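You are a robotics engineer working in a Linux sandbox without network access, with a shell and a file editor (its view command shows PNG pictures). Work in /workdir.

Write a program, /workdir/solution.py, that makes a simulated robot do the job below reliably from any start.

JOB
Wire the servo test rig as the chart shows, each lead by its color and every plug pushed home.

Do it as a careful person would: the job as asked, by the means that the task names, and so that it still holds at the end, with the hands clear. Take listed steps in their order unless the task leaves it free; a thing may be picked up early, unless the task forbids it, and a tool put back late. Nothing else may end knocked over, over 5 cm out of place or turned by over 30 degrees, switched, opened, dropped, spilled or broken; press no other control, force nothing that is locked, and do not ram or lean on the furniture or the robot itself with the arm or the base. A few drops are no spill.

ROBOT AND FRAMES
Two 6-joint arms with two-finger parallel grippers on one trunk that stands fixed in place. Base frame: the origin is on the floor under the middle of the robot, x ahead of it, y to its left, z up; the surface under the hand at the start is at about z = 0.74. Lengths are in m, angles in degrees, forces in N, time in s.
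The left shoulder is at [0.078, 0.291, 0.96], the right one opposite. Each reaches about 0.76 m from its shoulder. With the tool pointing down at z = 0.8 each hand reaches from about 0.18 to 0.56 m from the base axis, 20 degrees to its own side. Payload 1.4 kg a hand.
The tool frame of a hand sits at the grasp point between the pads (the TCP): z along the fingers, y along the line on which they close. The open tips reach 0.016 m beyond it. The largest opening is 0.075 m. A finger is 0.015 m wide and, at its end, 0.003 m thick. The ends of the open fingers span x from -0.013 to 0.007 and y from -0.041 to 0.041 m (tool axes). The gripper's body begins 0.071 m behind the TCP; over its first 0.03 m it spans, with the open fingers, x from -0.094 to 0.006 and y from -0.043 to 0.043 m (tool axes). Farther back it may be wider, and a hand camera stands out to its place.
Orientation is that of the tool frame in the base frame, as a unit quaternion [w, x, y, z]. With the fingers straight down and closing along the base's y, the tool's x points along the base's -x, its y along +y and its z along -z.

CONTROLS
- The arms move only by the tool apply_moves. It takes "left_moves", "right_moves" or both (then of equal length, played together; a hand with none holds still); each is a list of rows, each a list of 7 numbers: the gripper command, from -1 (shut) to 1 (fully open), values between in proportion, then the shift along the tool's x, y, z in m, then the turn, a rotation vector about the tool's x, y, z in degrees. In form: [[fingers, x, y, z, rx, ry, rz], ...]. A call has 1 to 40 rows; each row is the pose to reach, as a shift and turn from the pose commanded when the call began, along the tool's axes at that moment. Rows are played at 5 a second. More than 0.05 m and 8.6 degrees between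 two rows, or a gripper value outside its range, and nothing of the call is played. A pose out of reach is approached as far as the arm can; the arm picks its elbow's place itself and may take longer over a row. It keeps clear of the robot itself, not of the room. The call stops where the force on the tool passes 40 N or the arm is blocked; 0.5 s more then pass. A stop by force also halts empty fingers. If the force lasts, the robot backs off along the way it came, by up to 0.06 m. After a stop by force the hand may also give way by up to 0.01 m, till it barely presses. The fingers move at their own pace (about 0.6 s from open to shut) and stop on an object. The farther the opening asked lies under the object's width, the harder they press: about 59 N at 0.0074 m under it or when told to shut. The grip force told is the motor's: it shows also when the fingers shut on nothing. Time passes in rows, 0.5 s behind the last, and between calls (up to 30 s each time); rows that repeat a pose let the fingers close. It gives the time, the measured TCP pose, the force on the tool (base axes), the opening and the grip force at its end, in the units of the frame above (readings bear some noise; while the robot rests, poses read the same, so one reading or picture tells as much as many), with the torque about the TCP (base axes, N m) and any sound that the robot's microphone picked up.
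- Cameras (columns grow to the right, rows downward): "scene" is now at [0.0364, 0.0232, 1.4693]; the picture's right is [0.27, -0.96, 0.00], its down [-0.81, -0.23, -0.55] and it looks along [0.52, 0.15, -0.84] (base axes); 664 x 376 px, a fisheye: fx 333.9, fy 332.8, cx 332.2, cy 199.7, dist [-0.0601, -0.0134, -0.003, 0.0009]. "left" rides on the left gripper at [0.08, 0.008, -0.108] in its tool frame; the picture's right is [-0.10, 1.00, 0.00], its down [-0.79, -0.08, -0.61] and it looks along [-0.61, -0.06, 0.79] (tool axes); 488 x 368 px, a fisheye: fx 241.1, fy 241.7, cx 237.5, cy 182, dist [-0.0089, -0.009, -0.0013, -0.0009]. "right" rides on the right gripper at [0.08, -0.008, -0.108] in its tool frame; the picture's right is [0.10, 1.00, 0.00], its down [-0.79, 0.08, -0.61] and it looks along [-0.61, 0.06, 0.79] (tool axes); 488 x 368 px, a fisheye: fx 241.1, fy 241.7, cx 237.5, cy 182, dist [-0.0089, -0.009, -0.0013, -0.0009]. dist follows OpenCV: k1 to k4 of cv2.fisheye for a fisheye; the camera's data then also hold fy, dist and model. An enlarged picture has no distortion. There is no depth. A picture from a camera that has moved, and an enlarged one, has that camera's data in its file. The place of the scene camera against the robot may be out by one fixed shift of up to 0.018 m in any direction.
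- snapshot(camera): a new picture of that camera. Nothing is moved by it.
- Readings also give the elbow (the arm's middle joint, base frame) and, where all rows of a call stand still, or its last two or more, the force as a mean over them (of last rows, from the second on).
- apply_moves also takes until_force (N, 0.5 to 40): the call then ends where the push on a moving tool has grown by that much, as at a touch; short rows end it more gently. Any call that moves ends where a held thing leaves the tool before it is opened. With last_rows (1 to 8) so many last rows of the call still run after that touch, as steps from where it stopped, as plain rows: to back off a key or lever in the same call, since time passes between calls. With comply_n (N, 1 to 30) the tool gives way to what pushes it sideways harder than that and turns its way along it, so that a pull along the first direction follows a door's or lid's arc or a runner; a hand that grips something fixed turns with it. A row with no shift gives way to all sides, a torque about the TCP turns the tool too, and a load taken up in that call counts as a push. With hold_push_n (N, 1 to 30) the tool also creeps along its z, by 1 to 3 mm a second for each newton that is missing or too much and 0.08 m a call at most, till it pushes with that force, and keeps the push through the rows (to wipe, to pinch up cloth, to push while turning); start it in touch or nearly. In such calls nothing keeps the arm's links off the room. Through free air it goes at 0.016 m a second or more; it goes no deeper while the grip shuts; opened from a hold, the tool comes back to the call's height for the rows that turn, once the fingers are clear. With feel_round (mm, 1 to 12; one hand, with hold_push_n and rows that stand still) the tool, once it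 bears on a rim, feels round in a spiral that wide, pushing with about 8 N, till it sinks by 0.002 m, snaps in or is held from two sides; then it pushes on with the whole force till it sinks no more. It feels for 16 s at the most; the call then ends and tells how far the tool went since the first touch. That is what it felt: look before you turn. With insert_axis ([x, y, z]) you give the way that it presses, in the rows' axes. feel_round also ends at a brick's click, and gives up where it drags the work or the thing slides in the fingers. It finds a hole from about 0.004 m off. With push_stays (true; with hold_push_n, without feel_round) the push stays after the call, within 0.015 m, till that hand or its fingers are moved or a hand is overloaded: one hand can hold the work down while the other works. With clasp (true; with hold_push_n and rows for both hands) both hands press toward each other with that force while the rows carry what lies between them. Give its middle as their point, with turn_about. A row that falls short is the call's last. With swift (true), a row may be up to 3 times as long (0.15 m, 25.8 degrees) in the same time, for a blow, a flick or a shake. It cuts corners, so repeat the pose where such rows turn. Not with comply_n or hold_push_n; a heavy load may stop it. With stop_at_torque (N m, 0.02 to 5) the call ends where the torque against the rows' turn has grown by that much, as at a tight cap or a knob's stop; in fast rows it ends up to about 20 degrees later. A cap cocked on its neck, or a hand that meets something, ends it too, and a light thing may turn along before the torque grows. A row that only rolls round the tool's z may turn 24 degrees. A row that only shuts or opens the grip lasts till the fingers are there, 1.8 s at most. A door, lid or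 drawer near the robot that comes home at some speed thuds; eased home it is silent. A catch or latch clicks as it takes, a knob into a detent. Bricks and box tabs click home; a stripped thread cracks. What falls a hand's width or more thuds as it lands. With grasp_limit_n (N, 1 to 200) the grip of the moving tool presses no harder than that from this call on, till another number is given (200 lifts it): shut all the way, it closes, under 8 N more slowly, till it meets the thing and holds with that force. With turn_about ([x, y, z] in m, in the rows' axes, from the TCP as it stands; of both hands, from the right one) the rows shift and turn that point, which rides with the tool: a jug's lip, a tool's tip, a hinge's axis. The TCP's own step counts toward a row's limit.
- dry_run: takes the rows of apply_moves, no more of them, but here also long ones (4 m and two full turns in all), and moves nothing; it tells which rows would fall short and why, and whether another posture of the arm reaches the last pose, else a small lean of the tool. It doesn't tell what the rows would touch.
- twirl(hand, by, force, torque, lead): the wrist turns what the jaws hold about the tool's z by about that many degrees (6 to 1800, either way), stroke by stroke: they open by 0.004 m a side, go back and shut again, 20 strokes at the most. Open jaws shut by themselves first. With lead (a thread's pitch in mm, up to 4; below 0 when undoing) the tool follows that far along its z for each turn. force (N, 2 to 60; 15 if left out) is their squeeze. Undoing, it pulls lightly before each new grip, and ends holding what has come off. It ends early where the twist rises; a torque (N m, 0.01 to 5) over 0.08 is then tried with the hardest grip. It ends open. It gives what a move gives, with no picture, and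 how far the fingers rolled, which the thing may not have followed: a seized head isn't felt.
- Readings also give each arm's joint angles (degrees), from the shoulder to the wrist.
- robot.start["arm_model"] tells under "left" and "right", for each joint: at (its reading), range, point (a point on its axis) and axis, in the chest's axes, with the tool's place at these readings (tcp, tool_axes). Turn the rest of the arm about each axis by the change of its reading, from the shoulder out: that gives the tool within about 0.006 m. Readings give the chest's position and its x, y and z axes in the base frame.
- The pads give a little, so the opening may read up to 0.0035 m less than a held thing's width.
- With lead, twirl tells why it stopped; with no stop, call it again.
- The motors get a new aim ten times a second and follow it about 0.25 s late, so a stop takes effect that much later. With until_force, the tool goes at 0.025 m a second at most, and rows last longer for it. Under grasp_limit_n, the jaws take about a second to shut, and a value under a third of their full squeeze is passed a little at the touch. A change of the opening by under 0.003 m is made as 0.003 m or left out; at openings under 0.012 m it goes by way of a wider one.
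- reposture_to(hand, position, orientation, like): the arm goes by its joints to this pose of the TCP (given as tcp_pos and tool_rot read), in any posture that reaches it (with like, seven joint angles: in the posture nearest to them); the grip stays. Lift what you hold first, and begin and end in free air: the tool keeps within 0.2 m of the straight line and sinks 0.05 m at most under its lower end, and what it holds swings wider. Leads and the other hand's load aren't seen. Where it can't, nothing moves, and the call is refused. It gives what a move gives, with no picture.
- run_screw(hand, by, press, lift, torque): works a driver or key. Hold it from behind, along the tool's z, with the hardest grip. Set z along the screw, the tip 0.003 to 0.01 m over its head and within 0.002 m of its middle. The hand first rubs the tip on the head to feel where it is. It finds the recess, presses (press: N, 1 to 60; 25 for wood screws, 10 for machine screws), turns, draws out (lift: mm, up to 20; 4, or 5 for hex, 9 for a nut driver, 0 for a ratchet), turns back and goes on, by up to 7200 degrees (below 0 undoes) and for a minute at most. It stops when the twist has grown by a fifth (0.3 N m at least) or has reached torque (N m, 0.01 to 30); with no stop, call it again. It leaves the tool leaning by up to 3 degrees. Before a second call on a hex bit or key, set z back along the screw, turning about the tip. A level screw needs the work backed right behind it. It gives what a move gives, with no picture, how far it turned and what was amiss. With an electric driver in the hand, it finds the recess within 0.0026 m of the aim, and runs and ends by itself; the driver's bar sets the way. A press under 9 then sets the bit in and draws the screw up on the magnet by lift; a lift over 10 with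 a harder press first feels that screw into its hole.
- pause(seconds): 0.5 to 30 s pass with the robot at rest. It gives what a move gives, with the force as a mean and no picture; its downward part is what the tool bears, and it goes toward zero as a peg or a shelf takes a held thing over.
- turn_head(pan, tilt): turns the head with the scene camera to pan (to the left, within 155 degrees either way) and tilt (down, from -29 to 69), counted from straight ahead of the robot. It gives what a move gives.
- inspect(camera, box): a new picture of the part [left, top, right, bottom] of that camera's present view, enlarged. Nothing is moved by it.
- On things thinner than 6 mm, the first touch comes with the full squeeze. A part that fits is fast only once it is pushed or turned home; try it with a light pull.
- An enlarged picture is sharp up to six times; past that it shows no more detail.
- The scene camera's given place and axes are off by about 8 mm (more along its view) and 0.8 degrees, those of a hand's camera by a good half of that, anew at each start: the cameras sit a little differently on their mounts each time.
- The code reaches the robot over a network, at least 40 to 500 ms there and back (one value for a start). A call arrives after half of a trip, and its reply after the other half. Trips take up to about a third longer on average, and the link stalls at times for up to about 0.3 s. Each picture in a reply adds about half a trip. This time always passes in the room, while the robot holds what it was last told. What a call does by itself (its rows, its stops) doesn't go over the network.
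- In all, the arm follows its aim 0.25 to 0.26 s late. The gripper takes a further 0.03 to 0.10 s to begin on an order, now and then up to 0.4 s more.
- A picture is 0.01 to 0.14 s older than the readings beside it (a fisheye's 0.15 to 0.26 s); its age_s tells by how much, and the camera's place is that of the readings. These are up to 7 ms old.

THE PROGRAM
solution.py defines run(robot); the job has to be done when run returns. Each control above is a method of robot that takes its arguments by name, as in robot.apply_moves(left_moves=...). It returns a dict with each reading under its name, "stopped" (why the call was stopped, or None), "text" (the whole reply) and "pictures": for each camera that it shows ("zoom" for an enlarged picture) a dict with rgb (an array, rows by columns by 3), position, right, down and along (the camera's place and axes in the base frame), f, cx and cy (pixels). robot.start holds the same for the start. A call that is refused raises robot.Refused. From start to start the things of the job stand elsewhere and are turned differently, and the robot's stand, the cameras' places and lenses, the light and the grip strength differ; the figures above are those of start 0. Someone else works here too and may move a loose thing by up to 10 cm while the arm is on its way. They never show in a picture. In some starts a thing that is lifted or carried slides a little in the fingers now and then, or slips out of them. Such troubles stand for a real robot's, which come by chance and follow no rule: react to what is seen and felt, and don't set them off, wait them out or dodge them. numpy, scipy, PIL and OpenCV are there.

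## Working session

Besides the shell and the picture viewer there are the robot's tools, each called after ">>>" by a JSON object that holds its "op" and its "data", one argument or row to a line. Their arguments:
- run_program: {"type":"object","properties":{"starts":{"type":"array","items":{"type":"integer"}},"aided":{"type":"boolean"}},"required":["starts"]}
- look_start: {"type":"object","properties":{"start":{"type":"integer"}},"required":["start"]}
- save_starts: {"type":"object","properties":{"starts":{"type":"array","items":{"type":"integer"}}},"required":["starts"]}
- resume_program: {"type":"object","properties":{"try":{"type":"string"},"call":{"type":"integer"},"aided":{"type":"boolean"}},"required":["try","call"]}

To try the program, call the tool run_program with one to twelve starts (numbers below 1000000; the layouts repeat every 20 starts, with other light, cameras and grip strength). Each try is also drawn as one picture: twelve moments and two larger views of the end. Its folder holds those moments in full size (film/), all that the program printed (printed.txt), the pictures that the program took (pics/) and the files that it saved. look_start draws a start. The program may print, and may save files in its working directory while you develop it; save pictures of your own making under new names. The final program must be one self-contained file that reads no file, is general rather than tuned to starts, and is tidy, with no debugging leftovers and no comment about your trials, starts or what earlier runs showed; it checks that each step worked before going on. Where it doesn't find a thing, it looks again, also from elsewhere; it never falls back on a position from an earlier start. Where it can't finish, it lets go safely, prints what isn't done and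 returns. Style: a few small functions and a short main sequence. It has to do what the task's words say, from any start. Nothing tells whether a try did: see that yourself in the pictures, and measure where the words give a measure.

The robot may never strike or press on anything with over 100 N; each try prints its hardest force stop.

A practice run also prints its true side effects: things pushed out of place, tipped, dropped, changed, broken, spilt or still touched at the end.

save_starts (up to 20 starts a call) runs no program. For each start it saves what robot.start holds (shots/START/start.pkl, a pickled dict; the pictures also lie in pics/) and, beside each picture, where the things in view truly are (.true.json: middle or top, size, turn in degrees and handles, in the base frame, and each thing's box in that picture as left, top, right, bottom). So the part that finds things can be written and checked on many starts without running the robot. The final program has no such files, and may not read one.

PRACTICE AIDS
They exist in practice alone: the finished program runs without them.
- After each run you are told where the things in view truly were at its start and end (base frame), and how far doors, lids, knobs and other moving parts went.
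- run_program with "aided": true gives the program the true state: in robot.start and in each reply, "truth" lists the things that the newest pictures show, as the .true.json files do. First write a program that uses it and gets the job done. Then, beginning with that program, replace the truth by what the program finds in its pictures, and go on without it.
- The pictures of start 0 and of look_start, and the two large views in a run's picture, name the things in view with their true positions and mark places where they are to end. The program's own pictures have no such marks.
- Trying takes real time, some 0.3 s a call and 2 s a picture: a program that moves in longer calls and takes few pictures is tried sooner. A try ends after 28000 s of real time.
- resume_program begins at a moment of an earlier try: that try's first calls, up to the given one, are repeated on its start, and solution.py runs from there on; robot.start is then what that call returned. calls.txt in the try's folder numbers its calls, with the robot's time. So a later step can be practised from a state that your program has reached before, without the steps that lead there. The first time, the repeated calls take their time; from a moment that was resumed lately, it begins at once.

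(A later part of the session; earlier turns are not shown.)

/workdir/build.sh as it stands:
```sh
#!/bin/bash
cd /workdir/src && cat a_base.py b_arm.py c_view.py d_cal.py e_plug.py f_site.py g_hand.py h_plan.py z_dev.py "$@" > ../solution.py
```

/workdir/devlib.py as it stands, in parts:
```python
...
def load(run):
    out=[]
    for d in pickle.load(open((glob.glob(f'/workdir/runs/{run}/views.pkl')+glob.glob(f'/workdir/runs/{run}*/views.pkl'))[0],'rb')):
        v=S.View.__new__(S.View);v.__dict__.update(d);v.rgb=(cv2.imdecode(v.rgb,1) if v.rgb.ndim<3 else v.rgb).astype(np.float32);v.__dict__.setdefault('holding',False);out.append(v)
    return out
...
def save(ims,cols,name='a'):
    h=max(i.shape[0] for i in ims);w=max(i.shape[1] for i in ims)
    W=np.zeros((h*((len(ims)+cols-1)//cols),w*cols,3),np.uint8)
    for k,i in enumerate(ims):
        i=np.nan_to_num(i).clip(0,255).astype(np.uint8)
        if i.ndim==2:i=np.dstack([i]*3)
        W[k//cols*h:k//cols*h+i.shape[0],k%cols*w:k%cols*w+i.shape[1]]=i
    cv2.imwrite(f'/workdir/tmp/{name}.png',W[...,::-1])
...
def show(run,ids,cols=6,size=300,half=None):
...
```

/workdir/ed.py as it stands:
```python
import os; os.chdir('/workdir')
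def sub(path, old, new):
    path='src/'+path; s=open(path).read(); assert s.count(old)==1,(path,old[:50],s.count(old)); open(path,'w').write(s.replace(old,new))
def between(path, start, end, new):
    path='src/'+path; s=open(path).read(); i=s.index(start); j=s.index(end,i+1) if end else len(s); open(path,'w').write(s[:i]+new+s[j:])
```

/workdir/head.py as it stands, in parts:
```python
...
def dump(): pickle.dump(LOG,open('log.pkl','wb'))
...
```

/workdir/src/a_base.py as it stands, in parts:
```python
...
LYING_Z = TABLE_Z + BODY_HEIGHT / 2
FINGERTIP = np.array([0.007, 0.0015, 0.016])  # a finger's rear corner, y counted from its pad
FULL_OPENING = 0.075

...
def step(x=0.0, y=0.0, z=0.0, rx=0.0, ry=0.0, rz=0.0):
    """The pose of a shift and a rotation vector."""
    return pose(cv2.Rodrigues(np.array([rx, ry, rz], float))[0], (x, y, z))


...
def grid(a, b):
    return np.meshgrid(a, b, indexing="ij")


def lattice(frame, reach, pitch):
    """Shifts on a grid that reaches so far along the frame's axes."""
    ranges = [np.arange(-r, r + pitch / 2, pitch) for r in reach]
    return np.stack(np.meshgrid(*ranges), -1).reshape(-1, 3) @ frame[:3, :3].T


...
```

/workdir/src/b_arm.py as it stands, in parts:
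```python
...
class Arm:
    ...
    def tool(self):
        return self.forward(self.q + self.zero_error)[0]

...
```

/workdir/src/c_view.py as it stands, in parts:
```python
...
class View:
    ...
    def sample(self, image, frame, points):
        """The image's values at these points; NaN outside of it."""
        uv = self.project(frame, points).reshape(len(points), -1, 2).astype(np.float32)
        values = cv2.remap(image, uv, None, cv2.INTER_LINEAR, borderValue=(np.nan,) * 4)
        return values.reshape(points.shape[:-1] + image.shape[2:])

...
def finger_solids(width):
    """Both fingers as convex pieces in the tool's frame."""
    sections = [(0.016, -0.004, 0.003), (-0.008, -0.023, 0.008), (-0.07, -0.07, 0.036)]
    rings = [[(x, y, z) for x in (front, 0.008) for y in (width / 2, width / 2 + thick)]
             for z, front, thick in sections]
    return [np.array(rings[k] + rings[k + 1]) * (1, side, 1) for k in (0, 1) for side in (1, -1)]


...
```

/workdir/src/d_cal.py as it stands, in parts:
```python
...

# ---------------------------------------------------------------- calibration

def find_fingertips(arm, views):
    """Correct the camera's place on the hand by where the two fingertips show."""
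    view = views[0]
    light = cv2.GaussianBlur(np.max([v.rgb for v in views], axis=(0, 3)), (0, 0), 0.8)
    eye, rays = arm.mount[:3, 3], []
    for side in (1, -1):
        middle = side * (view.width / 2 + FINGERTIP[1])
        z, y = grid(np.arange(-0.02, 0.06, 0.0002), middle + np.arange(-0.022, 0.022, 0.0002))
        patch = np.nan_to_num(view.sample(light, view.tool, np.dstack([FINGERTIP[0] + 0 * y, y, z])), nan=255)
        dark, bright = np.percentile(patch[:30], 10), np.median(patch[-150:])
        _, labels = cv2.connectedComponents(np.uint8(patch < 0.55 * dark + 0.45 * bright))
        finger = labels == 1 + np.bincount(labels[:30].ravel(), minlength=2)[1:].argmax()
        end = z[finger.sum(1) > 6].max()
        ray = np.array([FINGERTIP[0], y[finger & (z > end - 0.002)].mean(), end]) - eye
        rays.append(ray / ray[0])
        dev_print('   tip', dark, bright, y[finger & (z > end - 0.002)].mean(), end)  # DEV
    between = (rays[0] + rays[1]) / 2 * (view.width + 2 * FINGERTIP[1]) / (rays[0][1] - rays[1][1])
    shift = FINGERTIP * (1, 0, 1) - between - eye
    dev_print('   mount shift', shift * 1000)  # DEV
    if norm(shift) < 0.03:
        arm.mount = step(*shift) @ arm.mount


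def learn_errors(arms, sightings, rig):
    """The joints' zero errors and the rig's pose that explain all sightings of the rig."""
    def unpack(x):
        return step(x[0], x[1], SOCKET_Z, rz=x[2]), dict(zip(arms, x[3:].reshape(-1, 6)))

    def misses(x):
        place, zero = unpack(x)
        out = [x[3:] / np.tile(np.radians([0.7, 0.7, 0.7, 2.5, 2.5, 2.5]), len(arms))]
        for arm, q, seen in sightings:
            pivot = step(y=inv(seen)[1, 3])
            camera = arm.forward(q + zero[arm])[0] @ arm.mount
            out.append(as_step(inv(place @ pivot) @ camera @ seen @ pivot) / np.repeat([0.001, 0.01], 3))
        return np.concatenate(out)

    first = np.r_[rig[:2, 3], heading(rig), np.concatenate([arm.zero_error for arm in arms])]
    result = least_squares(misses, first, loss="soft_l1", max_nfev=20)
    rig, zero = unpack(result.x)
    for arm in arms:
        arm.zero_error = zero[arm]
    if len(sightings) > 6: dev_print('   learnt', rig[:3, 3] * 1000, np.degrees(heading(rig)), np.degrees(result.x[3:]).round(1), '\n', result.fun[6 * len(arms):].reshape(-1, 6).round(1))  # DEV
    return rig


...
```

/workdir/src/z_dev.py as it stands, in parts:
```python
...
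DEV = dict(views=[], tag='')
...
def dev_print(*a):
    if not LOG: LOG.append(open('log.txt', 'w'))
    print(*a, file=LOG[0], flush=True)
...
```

View /workdir/tmp/a.png

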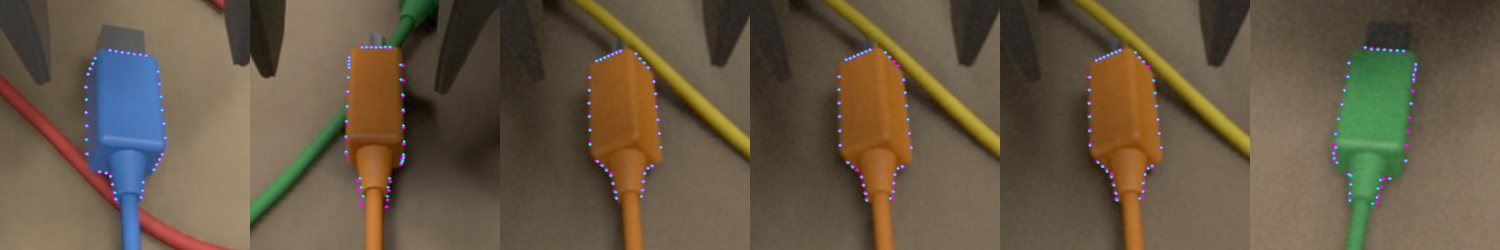

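```bash
cd /workdir; python3 -m pyflakes solution.py 2>/dev/null | head
```

```text
(no output)
```

>>> {"op": "run_program", "data": {
  "starts": [0,1,2,3,4,5,6,7],
  "aided": true
}}

```text
start 0: the program ran to its end; ended at 1574 s after 800 calls; force stops 0; side effects: none; picture: runs/020_start0/film.png
truly, at the start (base frame, m): red lead middle [0.355, 0.222, 0.748]; red plug middle [0.423, 0.296, 0.747], turned -60.0 degrees; red plug middle [0.457, 0.238, 0.747], turned -60.0 degrees; orange lead middle [0.37, -0.027, 0.743]; orange plug middle [0.468, 0.011, 0.747], turned -88.0 degrees; orange plug middle [0.47, -0.057, 0.747], turned -88.0 degrees; white lead middle [0.321, -0.261, 0.743]; white plug middle [0.419, -0.229, 0.747], turned -91.0 degrees; white plug middle [0.418, -0.297, 0.747], turned -91.0 degrees; blue lead middle [0.247, 0.269, 0.743]; blue plug middle [0.335, 0.328, 0.747], turned -75.0 degrees; blue plug middle [0.352, 0.262, 0.747], turned -75.0 degrees; green lead middle [0.305, -0.17, 0.743]; green plug middle [0.401, -0.125, 0.747], turned -84.0 degrees; green plug middle [0.408, -0.193, 0.747], turned -84.0 degrees; yellow lead middle [0.3, 0.074, 0.743]
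truly, at the end (base frame, m): red lead middle [0.409, 0.358, 0.761]; red plug middle [0.504, 0.39, 0.775], turned -90.0 degrees; red plug middle [0.505, 0.319, 0.775], turned -90.0 degrees; orange lead middle [0.409, 0.186, 0.764]; orange plug middle [0.421, 0.27, 0.747], turned 172.0 degrees; orange plug middle [0.504, 0.106, 0.776], turned -92.0 degrees; white lead middle [0.332, -0.026, 0.746]; white plug middle [0.411, -0.129, 0.747], turned 56.0 degrees; white plug middle [0.426, 0.064, 0.747], turned 116.0 degrees; blue lead middle [0.319, 0.403, 0.744]; blue plug middle [0.418, 0.445, 0.747], turned -83.0 degrees; blue plug middle [0.419, 0.366, 0.747], turned -88.0 degrees; green lead middle [0.409, -0.141, 0.758]; green plug middle [0.506, -0.114, 0.776], turned -90.0 degrees; green plug middle [0.506, -0.176, 0.776], turned -90.0 degrees; yellow lead middle [0.425, -0.37, 0.745]
wired: [0, 1, 4, 8, 9]

start 1: the program ran to its end; ended at 2104 s after 1117 calls; force stops 0; side effects: none; picture: runs/020_start1/film.png
truly, at the start (base frame, m): red lead middle [0.363, 0.274, 0.743]; red plug middle [0.465, 0.293, 0.747], turned -99.0 degrees; red plug middle [0.455, 0.225, 0.747], turned -98.0 degrees; orange lead middle [0.362, -0.099, 0.743]; orange plug middle [0.465, -0.088, 0.747], turned -103.0 degrees; orange plug middle [0.451, -0.154, 0.747], turned -103.0 degrees; white lead middle [0.281, -0.359, 0.743]; white plug middle [0.373, -0.312, 0.747], turned -82.0 degrees; white plug middle [0.383, -0.379, 0.747], turned -82.0 degrees; blue lead middle [0.256, 0.339, 0.743]; blue plug middle [0.36, 0.361, 0.747], turned -97.0 degrees; blue plug middle [0.351, 0.293, 0.747], turned -97.0 degrees; green lead middle [0.358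, -0.271, 0.743]; green plug middle [0.446, -0.217, 0.747], turned -73.0 degrees; green plug middle [0.466, -0.282, 0.747], turned -73.0 degrees; yellow lead middle [0.31, 0.06, 0.743]
truly, at the end (base frame, m): red lead middle [0.408, 0.303, 0.758]; red plug middle [0.505, 0.34, 0.776], turned -90.0 degrees; red plug middle [0.505, 0.269, 0.775], turned -90.0 degrees; orange lead middle [0.394, 0.156, 0.753]; orange plug middle [0.505, 0.221, 0.776], turned -89.0 degrees; orange plug middle [0.464, 0.057, 0.747], turned -114.0 degrees; white lead middle [0.413, 0.07, 0.757]; white plug middle [0.504, 0.14, 0.775], turned -90.0 degrees; white plug middle [0.504, 0.005, 0.776], turned -90.0 degrees; blue lead middle [0.408, -0.081, 0.759]; blue plug middle [0.506, -0.045, 0.776], turned -90.0 degrees; blue plug middle [0.506, -0.116, 0.776], turned -90.0 degrees; green lead middle [0.409, -0.187, 0.758]; green plug middle [0.506, -0.164, 0.776], turned -90.0 degrees; green plug middle [0.506, -0.226, 0.776], turned -90.0 degrees; yellow lead middle [0.328, -0.305, 0.749]
  return _methods._mean(a, axis=axis, dtype=dtype,
  ret = ret.dtype.type(ret / rcount)
wired: [0, 1, 2, 3, 5, 6, 7, 8, 9]

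start 2: the program ran to its end; ended at 2123 s after 1190 calls; force stops 0; side effects: none; picture: runs/020_start2/film.png
truly, at the start (base frame, m): red lead middle [0.378, 0.316, 0.743]; red plug middle [0.476, 0.353, 0.747], turned -88.0 degrees; red plug middle [0.478, 0.285, 0.747], turned -88.0 degrees; orange lead middle [0.29, -0.027, 0.743]; orange plug middle [0.391, 0.001, 0.747], turned -93.0 degrees; orange plug middle [0.387, -0.067, 0.747], turned -93.0 degrees; white lead middle [0.226, -0.208, 0.742]; white plug middle [0.318, -0.159, 0.747], turned -81.0 degrees; white plug middle [0.328, -0.227, 0.747], turned -81.0 degrees; blue lead middle [0.258, 0.387, 0.743]; blue plug middle [0.364, 0.382, 0.747], turned -112.0 degrees; blue plug middle [0.339, 0.319, 0.747], turned -111.0 degrees; green lead middle [0.365, -0.165, 0.743]; green plug middle [0.459, -0.13, 0.747], turned -79.0 degrees; green plug middle [0.471, -0.197, 0.747], turned -80.0 degrees; yellow lead middle [0.361, 0.173, 0.743]
truly, at the end (base frame, m): red lead middle [0.408, 0.356, 0.757]; red plug middle [0.504, 0.39, 0.775], turned -90.0 degrees; red plug middle [0.504, 0.319, 0.775], turned -90.0 degrees; orange lead middle [0.421, 0.18, 0.765]; orange plug middle [0.504, 0.105, 0.775], turned 156.0 degrees; orange plug middle [0.505, 0.271, 0.776], turned -90.0 degrees; white lead middle [0.409, 0.105, 0.755]; white plug middle [0.504, 0.055, 0.776], turned -90.0 degrees; white plug middle [0.467, 0.186, 0.75], turned -83.0 degrees; blue lead middle [0.312, 0.457, 0.743]; blue plug middle [0.402, 0.493, 0.747], turned -87.0 degrees; blue plug middle [0.421, 0.446, 0.747], turned -83.0 degrees; green lead middle [0.41, -0.13, 0.758]; green plug middle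 [0.506, -0.114, 0.776], turned -90.0 degrees; green plug middle [0.506, -0.176, 0.776], turned -90.0 degrees; yellow lead middle [0.357, -0.203, 0.748]
  return _methods._mean(a, axis=axis, dtype=dtype,
  ret = ret.dtype.type(ret / rcount)
wired: [0, 1, 2, 4, 5, 8, 9]

start 3: the program ran to its end; ended at 2402 s after 1095 calls; force stops 3, the hardest at 40 N; side effects: none; picture: runs/020_start3/film.png
truly, at the start (base frame, m): red lead middle [0.289, 0.34, 0.743]; red plug middle [0.387, 0.376, 0.747], turned -89.0 degrees; red plug middle [0.389, 0.308, 0.747], turned -89.0 degrees; orange lead middle [0.369, 0.063, 0.743]; orange plug middle [0.47, 0.087, 0.747], turned -95.0 degrees; orange plug middle [0.464, 0.02, 0.747], turned -95.0 degrees; white lead middle [0.336, -0.253, 0.743]; white plug middle [0.41, -0.181, 0.747], turned -65.0 degrees; white plug middle [0.439, -0.242, 0.747], turned -65.0 degrees; blue lead middle [0.333, 0.491, 0.743]; blue plug middle [0.437, 0.509, 0.747], turned -99.0 degrees; blue plug middle [0.427, 0.442, 0.747], turned -99.0 degrees; green lead middle [0.353, -0.136, 0.743]; green plug middle [0.41, -0.048, 0.747], turned -52.0 degrees; green plug middle [0.452, -0.102, 0.747], turned -52.0 degrees; yellow lead middle [0.376, 0.212, 0.743]
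truly, at the end (base frame, m): red lead middle [0.408, 0.447, 0.759]; red plug middle [0.505, 0.49, 0.776], turned -90.0 degrees; red plug middle [0.504, 0.419, 0.775], turned -90.0 degrees; orange lead middle [0.428, 0.289, 0.766]; orange plug middle [0.46, 0.374, 0.747], turned -113.0 degrees; orange plug middle [0.504, 0.206, 0.776], turned -92.0 degrees; white lead middle [0.412, 0.222, 0.758]; white plug middle [0.504, 0.29, 0.776], turned -90.0 degrees; white plug middle [0.504, 0.155, 0.776], turned -90.0 degrees; blue lead middle [0.354, 0.073, 0.751]; blue plug middle [0.27, 0.209, 0.747], turned 22.0 degrees; blue plug middle [0.506, 0.034, 0.776], turned -90.0 degrees; green lead middle [0.373, -0.046, 0.743]; green plug middle [0.472, -0.022, 0.747], turned -100.0 degrees; green plug middle [0.47, -0.1, 0.747], turned -102.0 degrees; yellow lead middle [0.313, 0.415, 0.744]
  return _methods._mean(a, axis=axis, dtype=dtype,
  ret = ret.dtype.type(ret / rcount)
wired: [0, 1, 3, 4, 5, 7]

start 4: the program ran to its end; ended at 1845 s after 1001 calls; force stops 0; side effects: none; picture: runs/020_start4/film.png
truly, at the start (base frame, m): red lead middle [0.233, 0.41, 0.743]; red plug middle [0.336, 0.394, 0.747], turned -118.0 degrees; red plug middle [0.304, 0.333, 0.747], turned -118.0 degrees; orange lead middle [0.261, 0.122, 0.743]; orange plug middle [0.347, 0.182, 0.747], turned -74.0 degrees; orange plug middle [0.366, 0.116, 0.747], turned -74.0 degrees; white lead middle [0.275, -0.151, 0.743]; white plug middle [0.376, -0.128, 0.747], turned -96.0 degrees; white plug middle [0.369, -0.195, 0.747], turned -96.0 degrees; blue lead middle [0.221, 0.547, 0.743]; blue plug middle [0.318, 0.588, 0.747], turned -86.0 degrees; blue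 plug middle [0.323, 0.52, 0.747], turned -86.0 degrees; green lead middle [0.281, -0.055, 0.743]; green plug middle [0.357, 0.018, 0.747], turned -65.0 degrees; green plug middle [0.386, -0.044, 0.747], turned -65.0 degrees; yellow lead middle [0.293, 0.316, 0.743]
truly, at the end (base frame, m): red lead middle [0.359, 0.497, 0.757]; red plug middle [0.455, 0.54, 0.776], turned -90.0 degrees; red plug middle [0.455, 0.469, 0.776], turned -90.0 degrees; orange lead middle [0.365, 0.339, 0.757]; orange plug middle [0.455, 0.421, 0.775], turned -90.0 degrees; orange plug middle [0.455, 0.255, 0.775], turned -90.0 degrees; white lead middle [0.264, 0.294, 0.743]; white plug middle [0.369, 0.34, 0.747], turned -89.0 degrees; white plug middle [0.341, 0.201, 0.747], turned -127.0 degrees; blue lead middle [0.367, 0.198, 0.753]; blue plug middle [0.259, 0.327, 0.75], turned -141.0 degrees; blue plug middle [0.456, 0.084, 0.776], turned 90.0 degrees; green lead middle [0.331, 0.04, 0.752]; green plug middle [0.456, 0.036, 0.776], turned -91.0 degrees; green plug middle [0.369, -0.047, 0.748], turned -116.0 degrees; yellow lead middle [0.314, 0.464, 0.768]
  return _methods._mean(a, axis=axis, dtype=dtype,
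  ret = ret.dtype.type(ret / rcount)
wired: [0, 1, 2, 4, 7, 8]

start 5: the program ran to its end; ended at 1050 s after 586 calls; force stops 0; side effects: none; picture: runs/020_start5/film.png
truly, at the start (base frame, m): red lead middle [0.311, 0.278, 0.743]; red plug middle [0.411, 0.308, 0.747], turned -92.0 degrees; red plug middle [0.408, 0.24, 0.747], turned -92.0 degrees; orange lead middle [0.295, -0.022, 0.743]; orange plug middle [0.378, 0.041, 0.747], turned -72.0 degrees; orange plug middle [0.4, -0.023, 0.747], turned -72.0 degrees; white lead middle [0.305, -0.264, 0.743]; white plug middle [0.408, -0.276, 0.747], turned -116.0 degrees; white plug middle [0.379, -0.337, 0.747], turned -116.0 degrees; blue lead middle [0.336, 0.395, 0.743]; blue plug middle [0.431, 0.441, 0.747], turned -83.0 degrees; blue plug middle [0.439, 0.373, 0.747], turned -83.0 degrees; green lead middle [0.314, -0.157, 0.743]; green plug middle [0.402, -0.098, 0.747], turned -75.0 degrees; green plug middle [0.42, -0.164, 0.747], turned -75.0 degrees; yellow lead middle [0.36, 0.085, 0.743]
truly, at the end (base frame, m): red lead middle [0.408, 0.356, 0.758]; red plug middle [0.504, 0.39, 0.775], turned -90.0 degrees; red plug middle [0.504, 0.319, 0.775], turned -90.0 degrees; orange lead middle [0.415, 0.188, 0.757]; orange plug middle [0.504, 0.271, 0.775], turned -89.0 degrees; orange plug middle [0.504, 0.105, 0.775], turned -90.0 degrees; white lead middle [0.305, -0.264, 0.743]; white plug middle [0.408, -0.277, 0.747], turned -116.0 degrees; white plug middle [0.379, -0.337, 0.747], turned -116.0 degrees; blue lead middle [0.297, 0.53, 0.744]; blue plug middle [0.393, 0.495, 0.747], turned -122.0 degrees; blue plug middle [0.382, 0.545, 0.747], turned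 -62.0 degrees; green lead middle [0.314, -0.157, 0.743]; green plug middle [0.402, -0.098, 0.747], turned -75.0 degrees; green plug middle [0.419, -0.164, 0.747], turned -74.0 degrees; yellow lead middle [0.301, 0.374, 0.744]
wired: [0, 1, 2, 4]

start 6: the program ran to its end; ended at 1822 s after 912 calls; force stops 0; side effects: none; picture: runs/020_start6/film.png
truly, at the start (base frame, m): red lead middle [0.359, 0.278, 0.743]; red plug middle [0.446, 0.337, 0.747], turned -75.0 degrees; red plug middle [0.464, 0.271, 0.747], turned -75.0 degrees; orange lead middle [0.315, 0.084, 0.743]; orange plug middle [0.418, 0.068, 0.747], turned -118.0 degrees; orange plug middle [0.387, 0.008, 0.747], turned -118.0 degrees; white lead middle [0.253, -0.183, 0.744]; white plug middle [0.355, -0.176, 0.747], turned -105.0 degrees; white plug middle [0.34, -0.241, 0.747], turned -103.0 degrees; blue lead middle [0.248, 0.392, 0.743]; blue plug middle [0.336, 0.451, 0.747], turned -75.0 degrees; blue plug middle [0.354, 0.386, 0.747], turned -75.0 degrees; green lead middle [0.248, -0.104, 0.744]; green plug middle [0.334, -0.042, 0.747], turned -74.0 degrees; green plug middle [0.353, -0.108, 0.747], turned -73.0 degrees; yellow lead middle [0.313, 0.194, 0.743]
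truly, at the end (base frame, m): red lead middle [0.408, 0.404, 0.758]; red plug middle [0.504, 0.44, 0.775], turned -90.0 degrees; red plug middle [0.505, 0.369, 0.775], turned -90.0 degrees; orange lead middle [0.415, 0.238, 0.757]; orange plug middle [0.504, 0.321, 0.775], turned -90.0 degrees; orange plug middle [0.505, 0.155, 0.775], turned -90.0 degrees; white lead middle [0.395, 0.194, 0.75]; white plug middle [0.504, 0.24, 0.776], turned -90.0 degrees; white plug middle [0.465, 0.102, 0.747], turned -115.0 degrees; blue lead middle [0.408, 0.02, 0.759]; blue plug middle [0.506, 0.055, 0.776], turned -90.0 degrees; blue plug middle [0.506, -0.016, 0.776], turned -90.0 degrees; green lead middle [0.409, -0.1, 0.758]; green plug middle [0.506, -0.064, 0.776], turned -90.0 degrees; green plug middle [0.506, -0.126, 0.776], turned -90.0 degrees; yellow lead middle [0.371, -0.089, 0.75]
  return _methods._mean(a, axis=axis, dtype=dtype,
  ret = ret.dtype.type(ret / rcount)
wired: [0, 1, 2, 3, 4, 6, 7, 8, 9]

start 7: the program ran to its end; ended at 1422 s after 750 calls; force stops 1, the hardest at 40 N; side effects: none; picture: runs/020_start7/film.png
truly, at the start (base frame, m): red lead middle [0.349, 0.348, 0.743]; red plug middle [0.449, 0.378, 0.747], turned -93.0 degrees; red plug middle [0.446, 0.31, 0.747], turned -93.0 degrees; orange lead middle [0.317, 0.054, 0.743]; orange plug middle [0.416, 0.087, 0.747], turned -91.0 degrees; orange plug middle [0.415, 0.019, 0.747], turned -91.0 degrees; white lead middle [0.255, -0.157, 0.743]; white plug middle [0.355, -0.132, 0.747], turned -95.0 degrees; white plug middle [0.349, -0.2, 0.747], turned -95.0 degrees; blue lead middle [0.36, 0.472, 0.743]; blue plug middle [0.465, 0.487, 0.747],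 turned -101.0 degrees; blue plug middle [0.453, 0.42, 0.747], turned -101.0 degrees; green lead middle [0.365, -0.109, 0.743]; green plug middle [0.442, -0.079, 0.747], turned -65.0 degrees; green plug middle [0.471, -0.141, 0.747], turned -65.0 degrees; yellow lead middle [0.307, 0.243, 0.743]
truly, at the end (base frame, m): red lead middle [0.408, 0.457, 0.758]; red plug middle [0.504, 0.49, 0.775], turned -90.0 degrees; red plug middle [0.504, 0.419, 0.775], turned -90.0 degrees; orange lead middle [0.315, 0.091, 0.743]; orange plug middle [0.407, 0.056, 0.747], turned -127.0 degrees; orange plug middle [0.393, 0.029, 0.747], turned -114.0 degrees; white lead middle [0.379, 0.188, 0.752]; white plug middle [0.418, 0.293, 0.747], turned -59.0 degrees; white plug middle [0.504, 0.155, 0.775], turned -90.0 degrees; blue lead middle [0.317, 0.56, 0.743]; blue plug middle [0.414, 0.596, 0.747], turned -84.0 degrees; blue plug middle [0.421, 0.545, 0.747], turned -84.0 degrees; green lead middle [0.407, 0.001, 0.756]; green plug middle [0.506, -0.014, 0.776], turned -91.0 degrees; green plug middle [0.426, -0.108, 0.747], turned -120.0 degrees; yellow lead middle [0.312, -0.054, 0.744]
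wired: [0, 1, 5, 8]
```

```bash
cd /workdir; grep -h SETBACK runs/020*/log.txt | sed -E 's/^SETBACK [a-z]+ //; s/(red|orange|white|blue|green|yellow)/C/' | cut -c1-70 | sort | uniq -c | sort -rn; grep -h RESULT runs/020*/log.txt | awk '{print $2,$3,$5,$6}' | sort | uniq -c; for k in 0 1 2 3 4 5 6 7; do grep "mount shift" runs/020_start$k/log.txt | tr '\n' ' '; echo; done
```

```text
     37 the C plug has slid in the fingers
     26 the fingers do not get round the C plug
     22 the sockets do not show
     13 the C plug does not sit right in the fingers
      9 out of reach
      5 the C plug does not go in
      4 the C plug does not line up
      3 the C plug is not where it was
      1 it found no way there; nothing moved
      3 left blue 26 True
      2 left green 26 True
     30 left orange 26 False
     11 left orange 26 True
      2 left orange 32 False
     32 left red 26 False
     16 left red 26 True
     48 left white 26 False
      7 left white 26 True
      4 right blue 26 False
      3 right blue 26 True
     20 right green 26 False
      8 right green 26 True
      5 right white 26 False
      5 right yellow 26 False
      1 right yellow 30 False
      1 right yellow 32 False
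   mount shift [-1.14 -3.82  1.38]    mount shift [-1.96 -1.3   4.81] 
   mount shift [-1.2  -2.91  1.86]    mount shift [ 3.42 -0.54 -4.23] 
   mount shift [ 4.05 -2.35 -3.26]    mount shift [ 0.84  2.42 -2.12] 
   mount shift [ 0.84  0.99 -4.35]    mount shift [-11.86   9.86  21.01] 
   mount shift [-1.82  5.89  2.48]    mount shift [-7.32  4.46 14.95] 
   mount shift [-9.95  0.98 -0.42]    mount shift [-3.97  4.92  3.07] 
   mount shift [-3.26 -5.05 -1.7 ]    mount shift [7.12 2.06 1.62] 
   mount shift [-4.11 -3.07  6.62]    mount shift [-4.67  9.25  2.84] 
```

```bash
cd /workdir && cat > tmp/t7.py <<'E'
from devlib import *
rows=[]
for k in range(8):
    V=load('020_start%d'%k)
    rows.append((k,V[:17]))
pickle.dump(rows,open('tmp/cal.pkl','wb'))
ims=[]
for k,V in rows:
    for vs in (V[1:4],V[9:12]):
        view=vs[0]
        light=np.max([v.rgb for v in vs],axis=(0,3))
        z,y=grid(np.arange(-0.02,0.05,0.0005),np.arange(-0.06,0.06,0.0005))
        p=np.nan_to_num(view.sample(light,view.tool,np.dstack([FINGERTIP[0]+0*y,y,z])))
        ims.append(p*1.5)
save(ims,6)
E
./py tmp/t7.py
```

```text
(no output)
```

View /workdir/tmp/a.png

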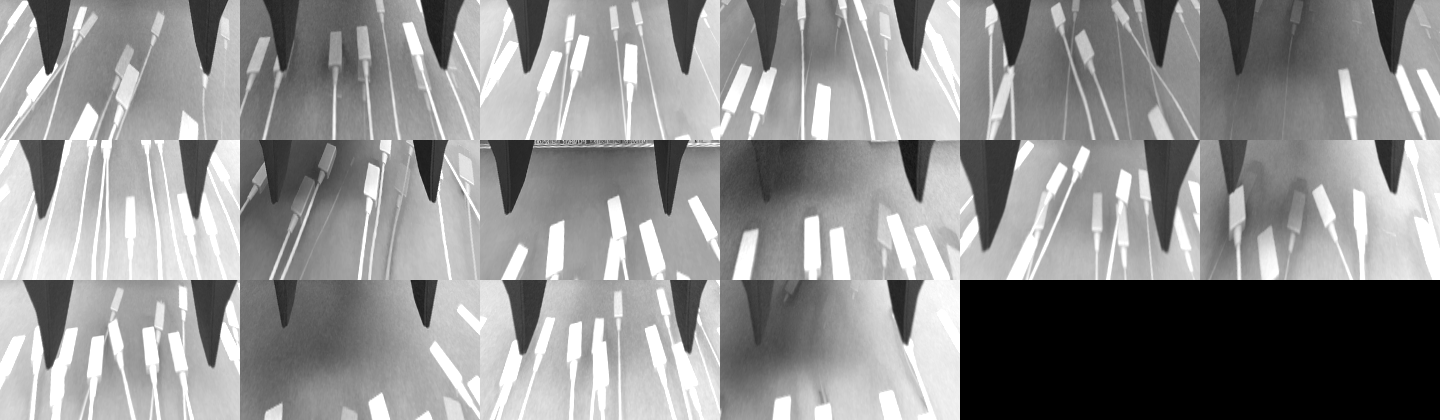

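```bash
cd /workdir && cat > tmp/t8.py <<'E'
from devlib import *
rows=pickle.load(open('tmp/cal.pkl','rb'))
zs=np.arange(-0.03,0.0161,0.003)
print(zs*1000)
for k,V in rows[:5]:
    vs=V[1:4]; v=vs[0]; mount=V[4].mount
    v.camera=v.tool@mount
    L=np.log(np.median([w.rgb[...,0] for w in vs],axis=0)+8).astype(np.float32)
    for side in (1,-1):
        z,t=grid(zs,np.arange(0,0.025,0.0001))
        p=v.sample(L,v.tool,np.dstack([0.007+0*z,side*(v.width/2+t),z]))
        o=t[0,gaussian_filter1d(p,3,axis=1,order=1).argmax(1)]
        z,x=grid(zs,np.arange(0.005,-0.05,-0.0001))
        p=v.sample(L,v.tool,np.dstack([x,side*v.width/2+0*z,z]))
        i=x[0,gaussian_filter1d(p,8,axis=1,order=1).argmax(1)]
        print(k,side,'outer',(o*1000).round(1));print('     inner',(i*1000).round(1))
E
./py tmp/t8.py
```

```text
[-30. -27. -24. -21. -18. -15. -12.  -9.  -6.  -3.  -0.   3.   6.   9.  12.  15.]
0 1 outer [16.  14.7 13.5 12.2 11.   9.6  8.4  7.5  6.9  6.4  5.8  5.3  4.8  4.3  3.7  3.1]
     inner [-35.4 -34.9 -32.6 -32.2 -28.4 -26.4 -25.8 -23.2 -22.  -20.  -17.9 -25.3 -47.  -10.3  -7.7 -37. ]
0 -1 outer [16.9 15.1 13.8 12.5 11.2  9.9  8.6  7.7  7.1  6.5  6.   5.4  4.9  4.3  3.8  3.3]
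     inner [-36.5 -34.7 -33.1 -44.4 -48.8 -27.6 -28.7 -31.9 -35.4 -38.8 -42.5 -31.9 -32.8 -32.9 -35.9  -4.3]
1 1 outer [16.1 14.8 13.5 12.2 10.9  9.7  8.4  7.5  6.9  6.4  5.8  5.3  4.7  4.2  3.6  3.1]
     inner [-34.7 -32.7 -31.4 -29.3 -26.9 -26.1 -24.1 -22.1 -20.5 -18.8 -17.2 -15.2 -12.9 -10.3  -7.5  -4.9]
1 -1 outer [15.7 14.4 13.1 11.9 10.6  9.4  8.1  7.3  6.8  6.2  5.7  5.2  4.6  4.1  3.6  3. ]
     inner [-37.7 -39.3 -42.4 -48.2 -29.8 -30.8 -30.7 -23.1 -21.6 -19.6 -17.7 -48.8 -12.1  -9.7  -6.9  -4.6]
2 1 outer [16.1 14.9 13.6 12.3 10.9  9.7  8.5  7.5  6.9  6.4  5.8  5.2  4.6  4.1  3.5  2.9]
     inner [-34.7 -32.1 -32.  -29.  -26.3 -27.5 -24.4 -21.8 -21.2 -17.9 -33.1 -35.8 -30.6 -32.9  -6.6 -34.8]
2 -1 outer [18.7 15.2 13.8 12.6 11.2 10.   8.7  7.8  7.2  6.6  6.1  5.5  4.9  4.4  3.8  3.3]
     inner [-35.9 -40.4 -44.7 -48.8 -28.5 -26.3 -30.6 -21.7 -38.8 -23.5 -26.5 -34.7 -48.8 -35.4 -38.2 -41.3]
3 1 outer [15.5 14.2 13.  11.7 10.5  9.2  8.   7.1  6.7  6.1  5.6  5.   4.5  3.9  3.4  2.9]
     inner [-33.5 -32.  -30.4 -32.6 -27.4 -25.5 -23.4 -23.1 -20.8 -19.1 -17.1 -15.5 -12.6  -9.8  -7.1  -5. ]
3 -1 outer [15.5 14.2 13.1 11.7 10.5  9.3  7.9  7.1  6.6  6.1  5.5  5.   4.5  4.   3.5  2.9]
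     inner [-48.7 -43.8 -33.7 -31.2 -31.4 -34.8 -28.3 -31.7 -35.  -38.6 -36.5 -39.7 -43.  -46.9  -7.   -4.4]
4 1 outer [16.  14.8 13.5 12.2 11.   9.7  8.5  7.5  7.   6.4  5.9  5.3  4.8  4.2  3.6  3.1]
     inner [-32.1 -30.9 -28.8 -27.7 -25.7 -24.9 -23.1 -21.3 -20.2 -28.8 -26.5 -29.2 -35.8 -36.1 -38.5 -41.1]
4 -1 outer [22.7 16.8 22.1  1.5 19.8  9.4  8.1  7.2  6.7  6.2  5.7  5.2  4.7  4.2  3.7  3.2]
     inner [-39.4 -37.4 -35.1 -32.9 -34.9 -39.  -42.6 -46.8 -21.9 -24.1 -27.1 -18.7 -17.1 -19.1 -21.6  -4.5]
```

```bash
cd /workdir && cat > tmp/e3.py <<'E'
from ed import *
sub('a_base.py','''FINGERTIP = np.array([0.007, 0.0015, 0.016])  # a finger's rear corner, y counted from its pad
''','''# A finger's sections in the tool's frame: z, x of its front, thickness.
FINGER = [(0.016, -0.0038, 0.003), (0.003, -0.0153, 0.0053), (-0.009, -0.023, 0.0075), (-0.07, -0.07, 0.036)]
FINGER_BACK = 0.007
''')
between('c_view.py','    sections = [(0.016','\n\n# ------','''    rings = [[(x, y, z) for x in (front, FINGER_BACK) for y in (width / 2, width / 2 + thick)]
             for z, front, thick in FINGER]
    return [np.array(a + b) * (1, side, 1) for a, b in zip(rings, rings[1:]) for side in (1, -1)]
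''')
between('d_cal.py','def find_fingertips(','def learn_errors(','''def find_fingertips(arm, views):
    """Correct the camera's place on the hand by where the ends of the two dark fingers show."""
    (z0, front0, thick0), (z1, front1, thick1) = FINGER[:2]
    corners = np.array([(FINGER_BACK, thick1, z1), (FINGER_BACK, thick0, z0), (FINGER_BACK, 0, z0),
                        (front0, 0, z0), (front1, 0, z1)]) + (0, views[0].width / 2, 0)
    rim, out = [], []
    for side, k, share in product((1, -1), range(4), np.linspace(0.15, 0.85, 6)):
        a, b = corners[k:k + 2] * (1, side, 1)
        rim.append(a + share * (b - a))
        normal = side * np.cross(rim[-1] - arm.mount[:3, 3], b - a)
        out.append(normal / norm(normal))
    lights = [np.log(cv2.GaussianBlur(view.rgb[..., 0], (0, 0), 0.8) + 8) for view in views]
    shift = np.zeros(3)
    for reach, pitch, probe in ((0.02, 0.0015, 0.001), (0.003, 0.0005, 0.0005), (0.001, 0.0002, 0.0003)):
        shifts = shift + lattice(np.eye(4), (reach,) * 3, pitch)
        pairs = np.r_[rim + probe * np.array(out), rim - probe * np.array(out)] - shifts[:, None]
        contrast = np.mean([np.subtract(*np.split(view.sample(light, view.tool, pairs), 2, axis=1)).clip(-0.2, 0.6)
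                            for view, light in zip(views, lights)], axis=0)
        shift = shifts[np.nan_to_num(contrast).mean(1).argmax()]
    dev_print('   mount shift', shift * 1000, np.nanmax(contrast.mean(1)))  # DEV
    arm.mount = step(*shift) @ arm.mount


''')
E
python3 tmp/e3.py && ./build.sh && cat > tmp/t8.py <<'E'
from devlib import *
import time
rows=pickle.load(open('tmp/cal.pkl','rb'))
class A: pass
S.dev_print=lambda *a:print(a[1].round(1),'%.2f'%a[2],end=' | ')
for k,V in rows:
    for vs in (V[1:9],V[9:17]):
        m=vs[0].mount
        for v in vs: v.camera=v.tool@m
        for sub in (vs,vs[:3],vs[3:]):
            a=A(); a.mount=m; t=time.time(); find_fingertips(a,sub)
        print(k,'%.1f'%(time.time()-t))
E
./py tmp/t8.py
```

```text
[-1.3 -3.7  1.5] 0.47 | [-1.3 -3.7  1.5] 0.56 | [-1.2 -3.7  1.2] 0.41 | 0 1.7
[-2.3 -1.2  5.8] 0.36 | [-2.3 -1.3  5.3] 0.42 | [-2.5 -1.2  6.2] 0.34 | 0 2.4
[-1.1 -2.8  2.1] 0.47 | [-1.1 -2.8  1.9] 0.54 | [-1.1 -2.8  2.3] 0.44 | 1 1.4
[ 3.5 -0.7 -4.1] 0.36 | [ 3.5 -0.7 -4.5] 0.45 | [ 3.7 -0.7 -4. ] 0.32 | 1 2.3
[ 3.7 -2.2 -2.5] 0.39 | [ 3.7 -2.2 -2.5] 0.47 | [ 3.7 -2.2 -2.6] 0.34 | 2 1.1
[ 0.5  2.2 -0.6] 0.34 | [ 0.7  2.2 -1.5] 0.42 | [ 0.7  2.2 -0.8] 0.30 | 2 1.0
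[ 1.  1. -4.] 0.39 | [ 1.  1. -4.] 0.48 | [ 1.  1. -4.] 0.33 | 3 1.3
[-0.8  3.5  6.8] 0.36 | [-1.   3.5  7. ] 0.41 | [-0.8  3.5  7. ] 0.33 | 3 2.0
[-1.8  6.   2.6] 0.49 | [-1.8  6.   2.4] 0.56 | [-1.8  6.   2.8] 0.46 | 4 1.9
[ 1.5 -1.3  3.9] 0.25 | [ 1.5 -1.3  3.4] 0.31 | [ 1.8 -1.5  3.6] 0.23 | 4 1.2
[-9.8  1.   0.2] 0.38 | [-9.8  1.  -0.2] 0.45 | [-9.8  1.   0.4] 0.33 | 5 2.1
[-3.   4.3 15. ] 0.38 | [-2.8  4.3 14.7] 0.45 | [-3.   4.3 15.4] 0.35 | 5 3.7
[-3.  -5.2 -1.8] 0.41 | [-3.  -5.2 -1.8] 0.48 | [-3.  -5.2 -1.6] 0.36 | 6 7.0
[7.2 2.  2.1] 0.36 | [7.2 1.8 2. ] 0.47 | [7.1 2.  2.4] 0.31 | 6 1.8
[-4.3 -2.8  7.1] 0.45 | [-4.4 -2.8  7.1] 0.51 | [-4.3 -2.8  7.5] 0.42 | 7 1.3
[ 4.   3.8 -1.8] 0.27 | [ 4.   3.8 -2.2] 0.33 | [ 4.   3.8 -1.3] 0.24 | 7 1.3
```

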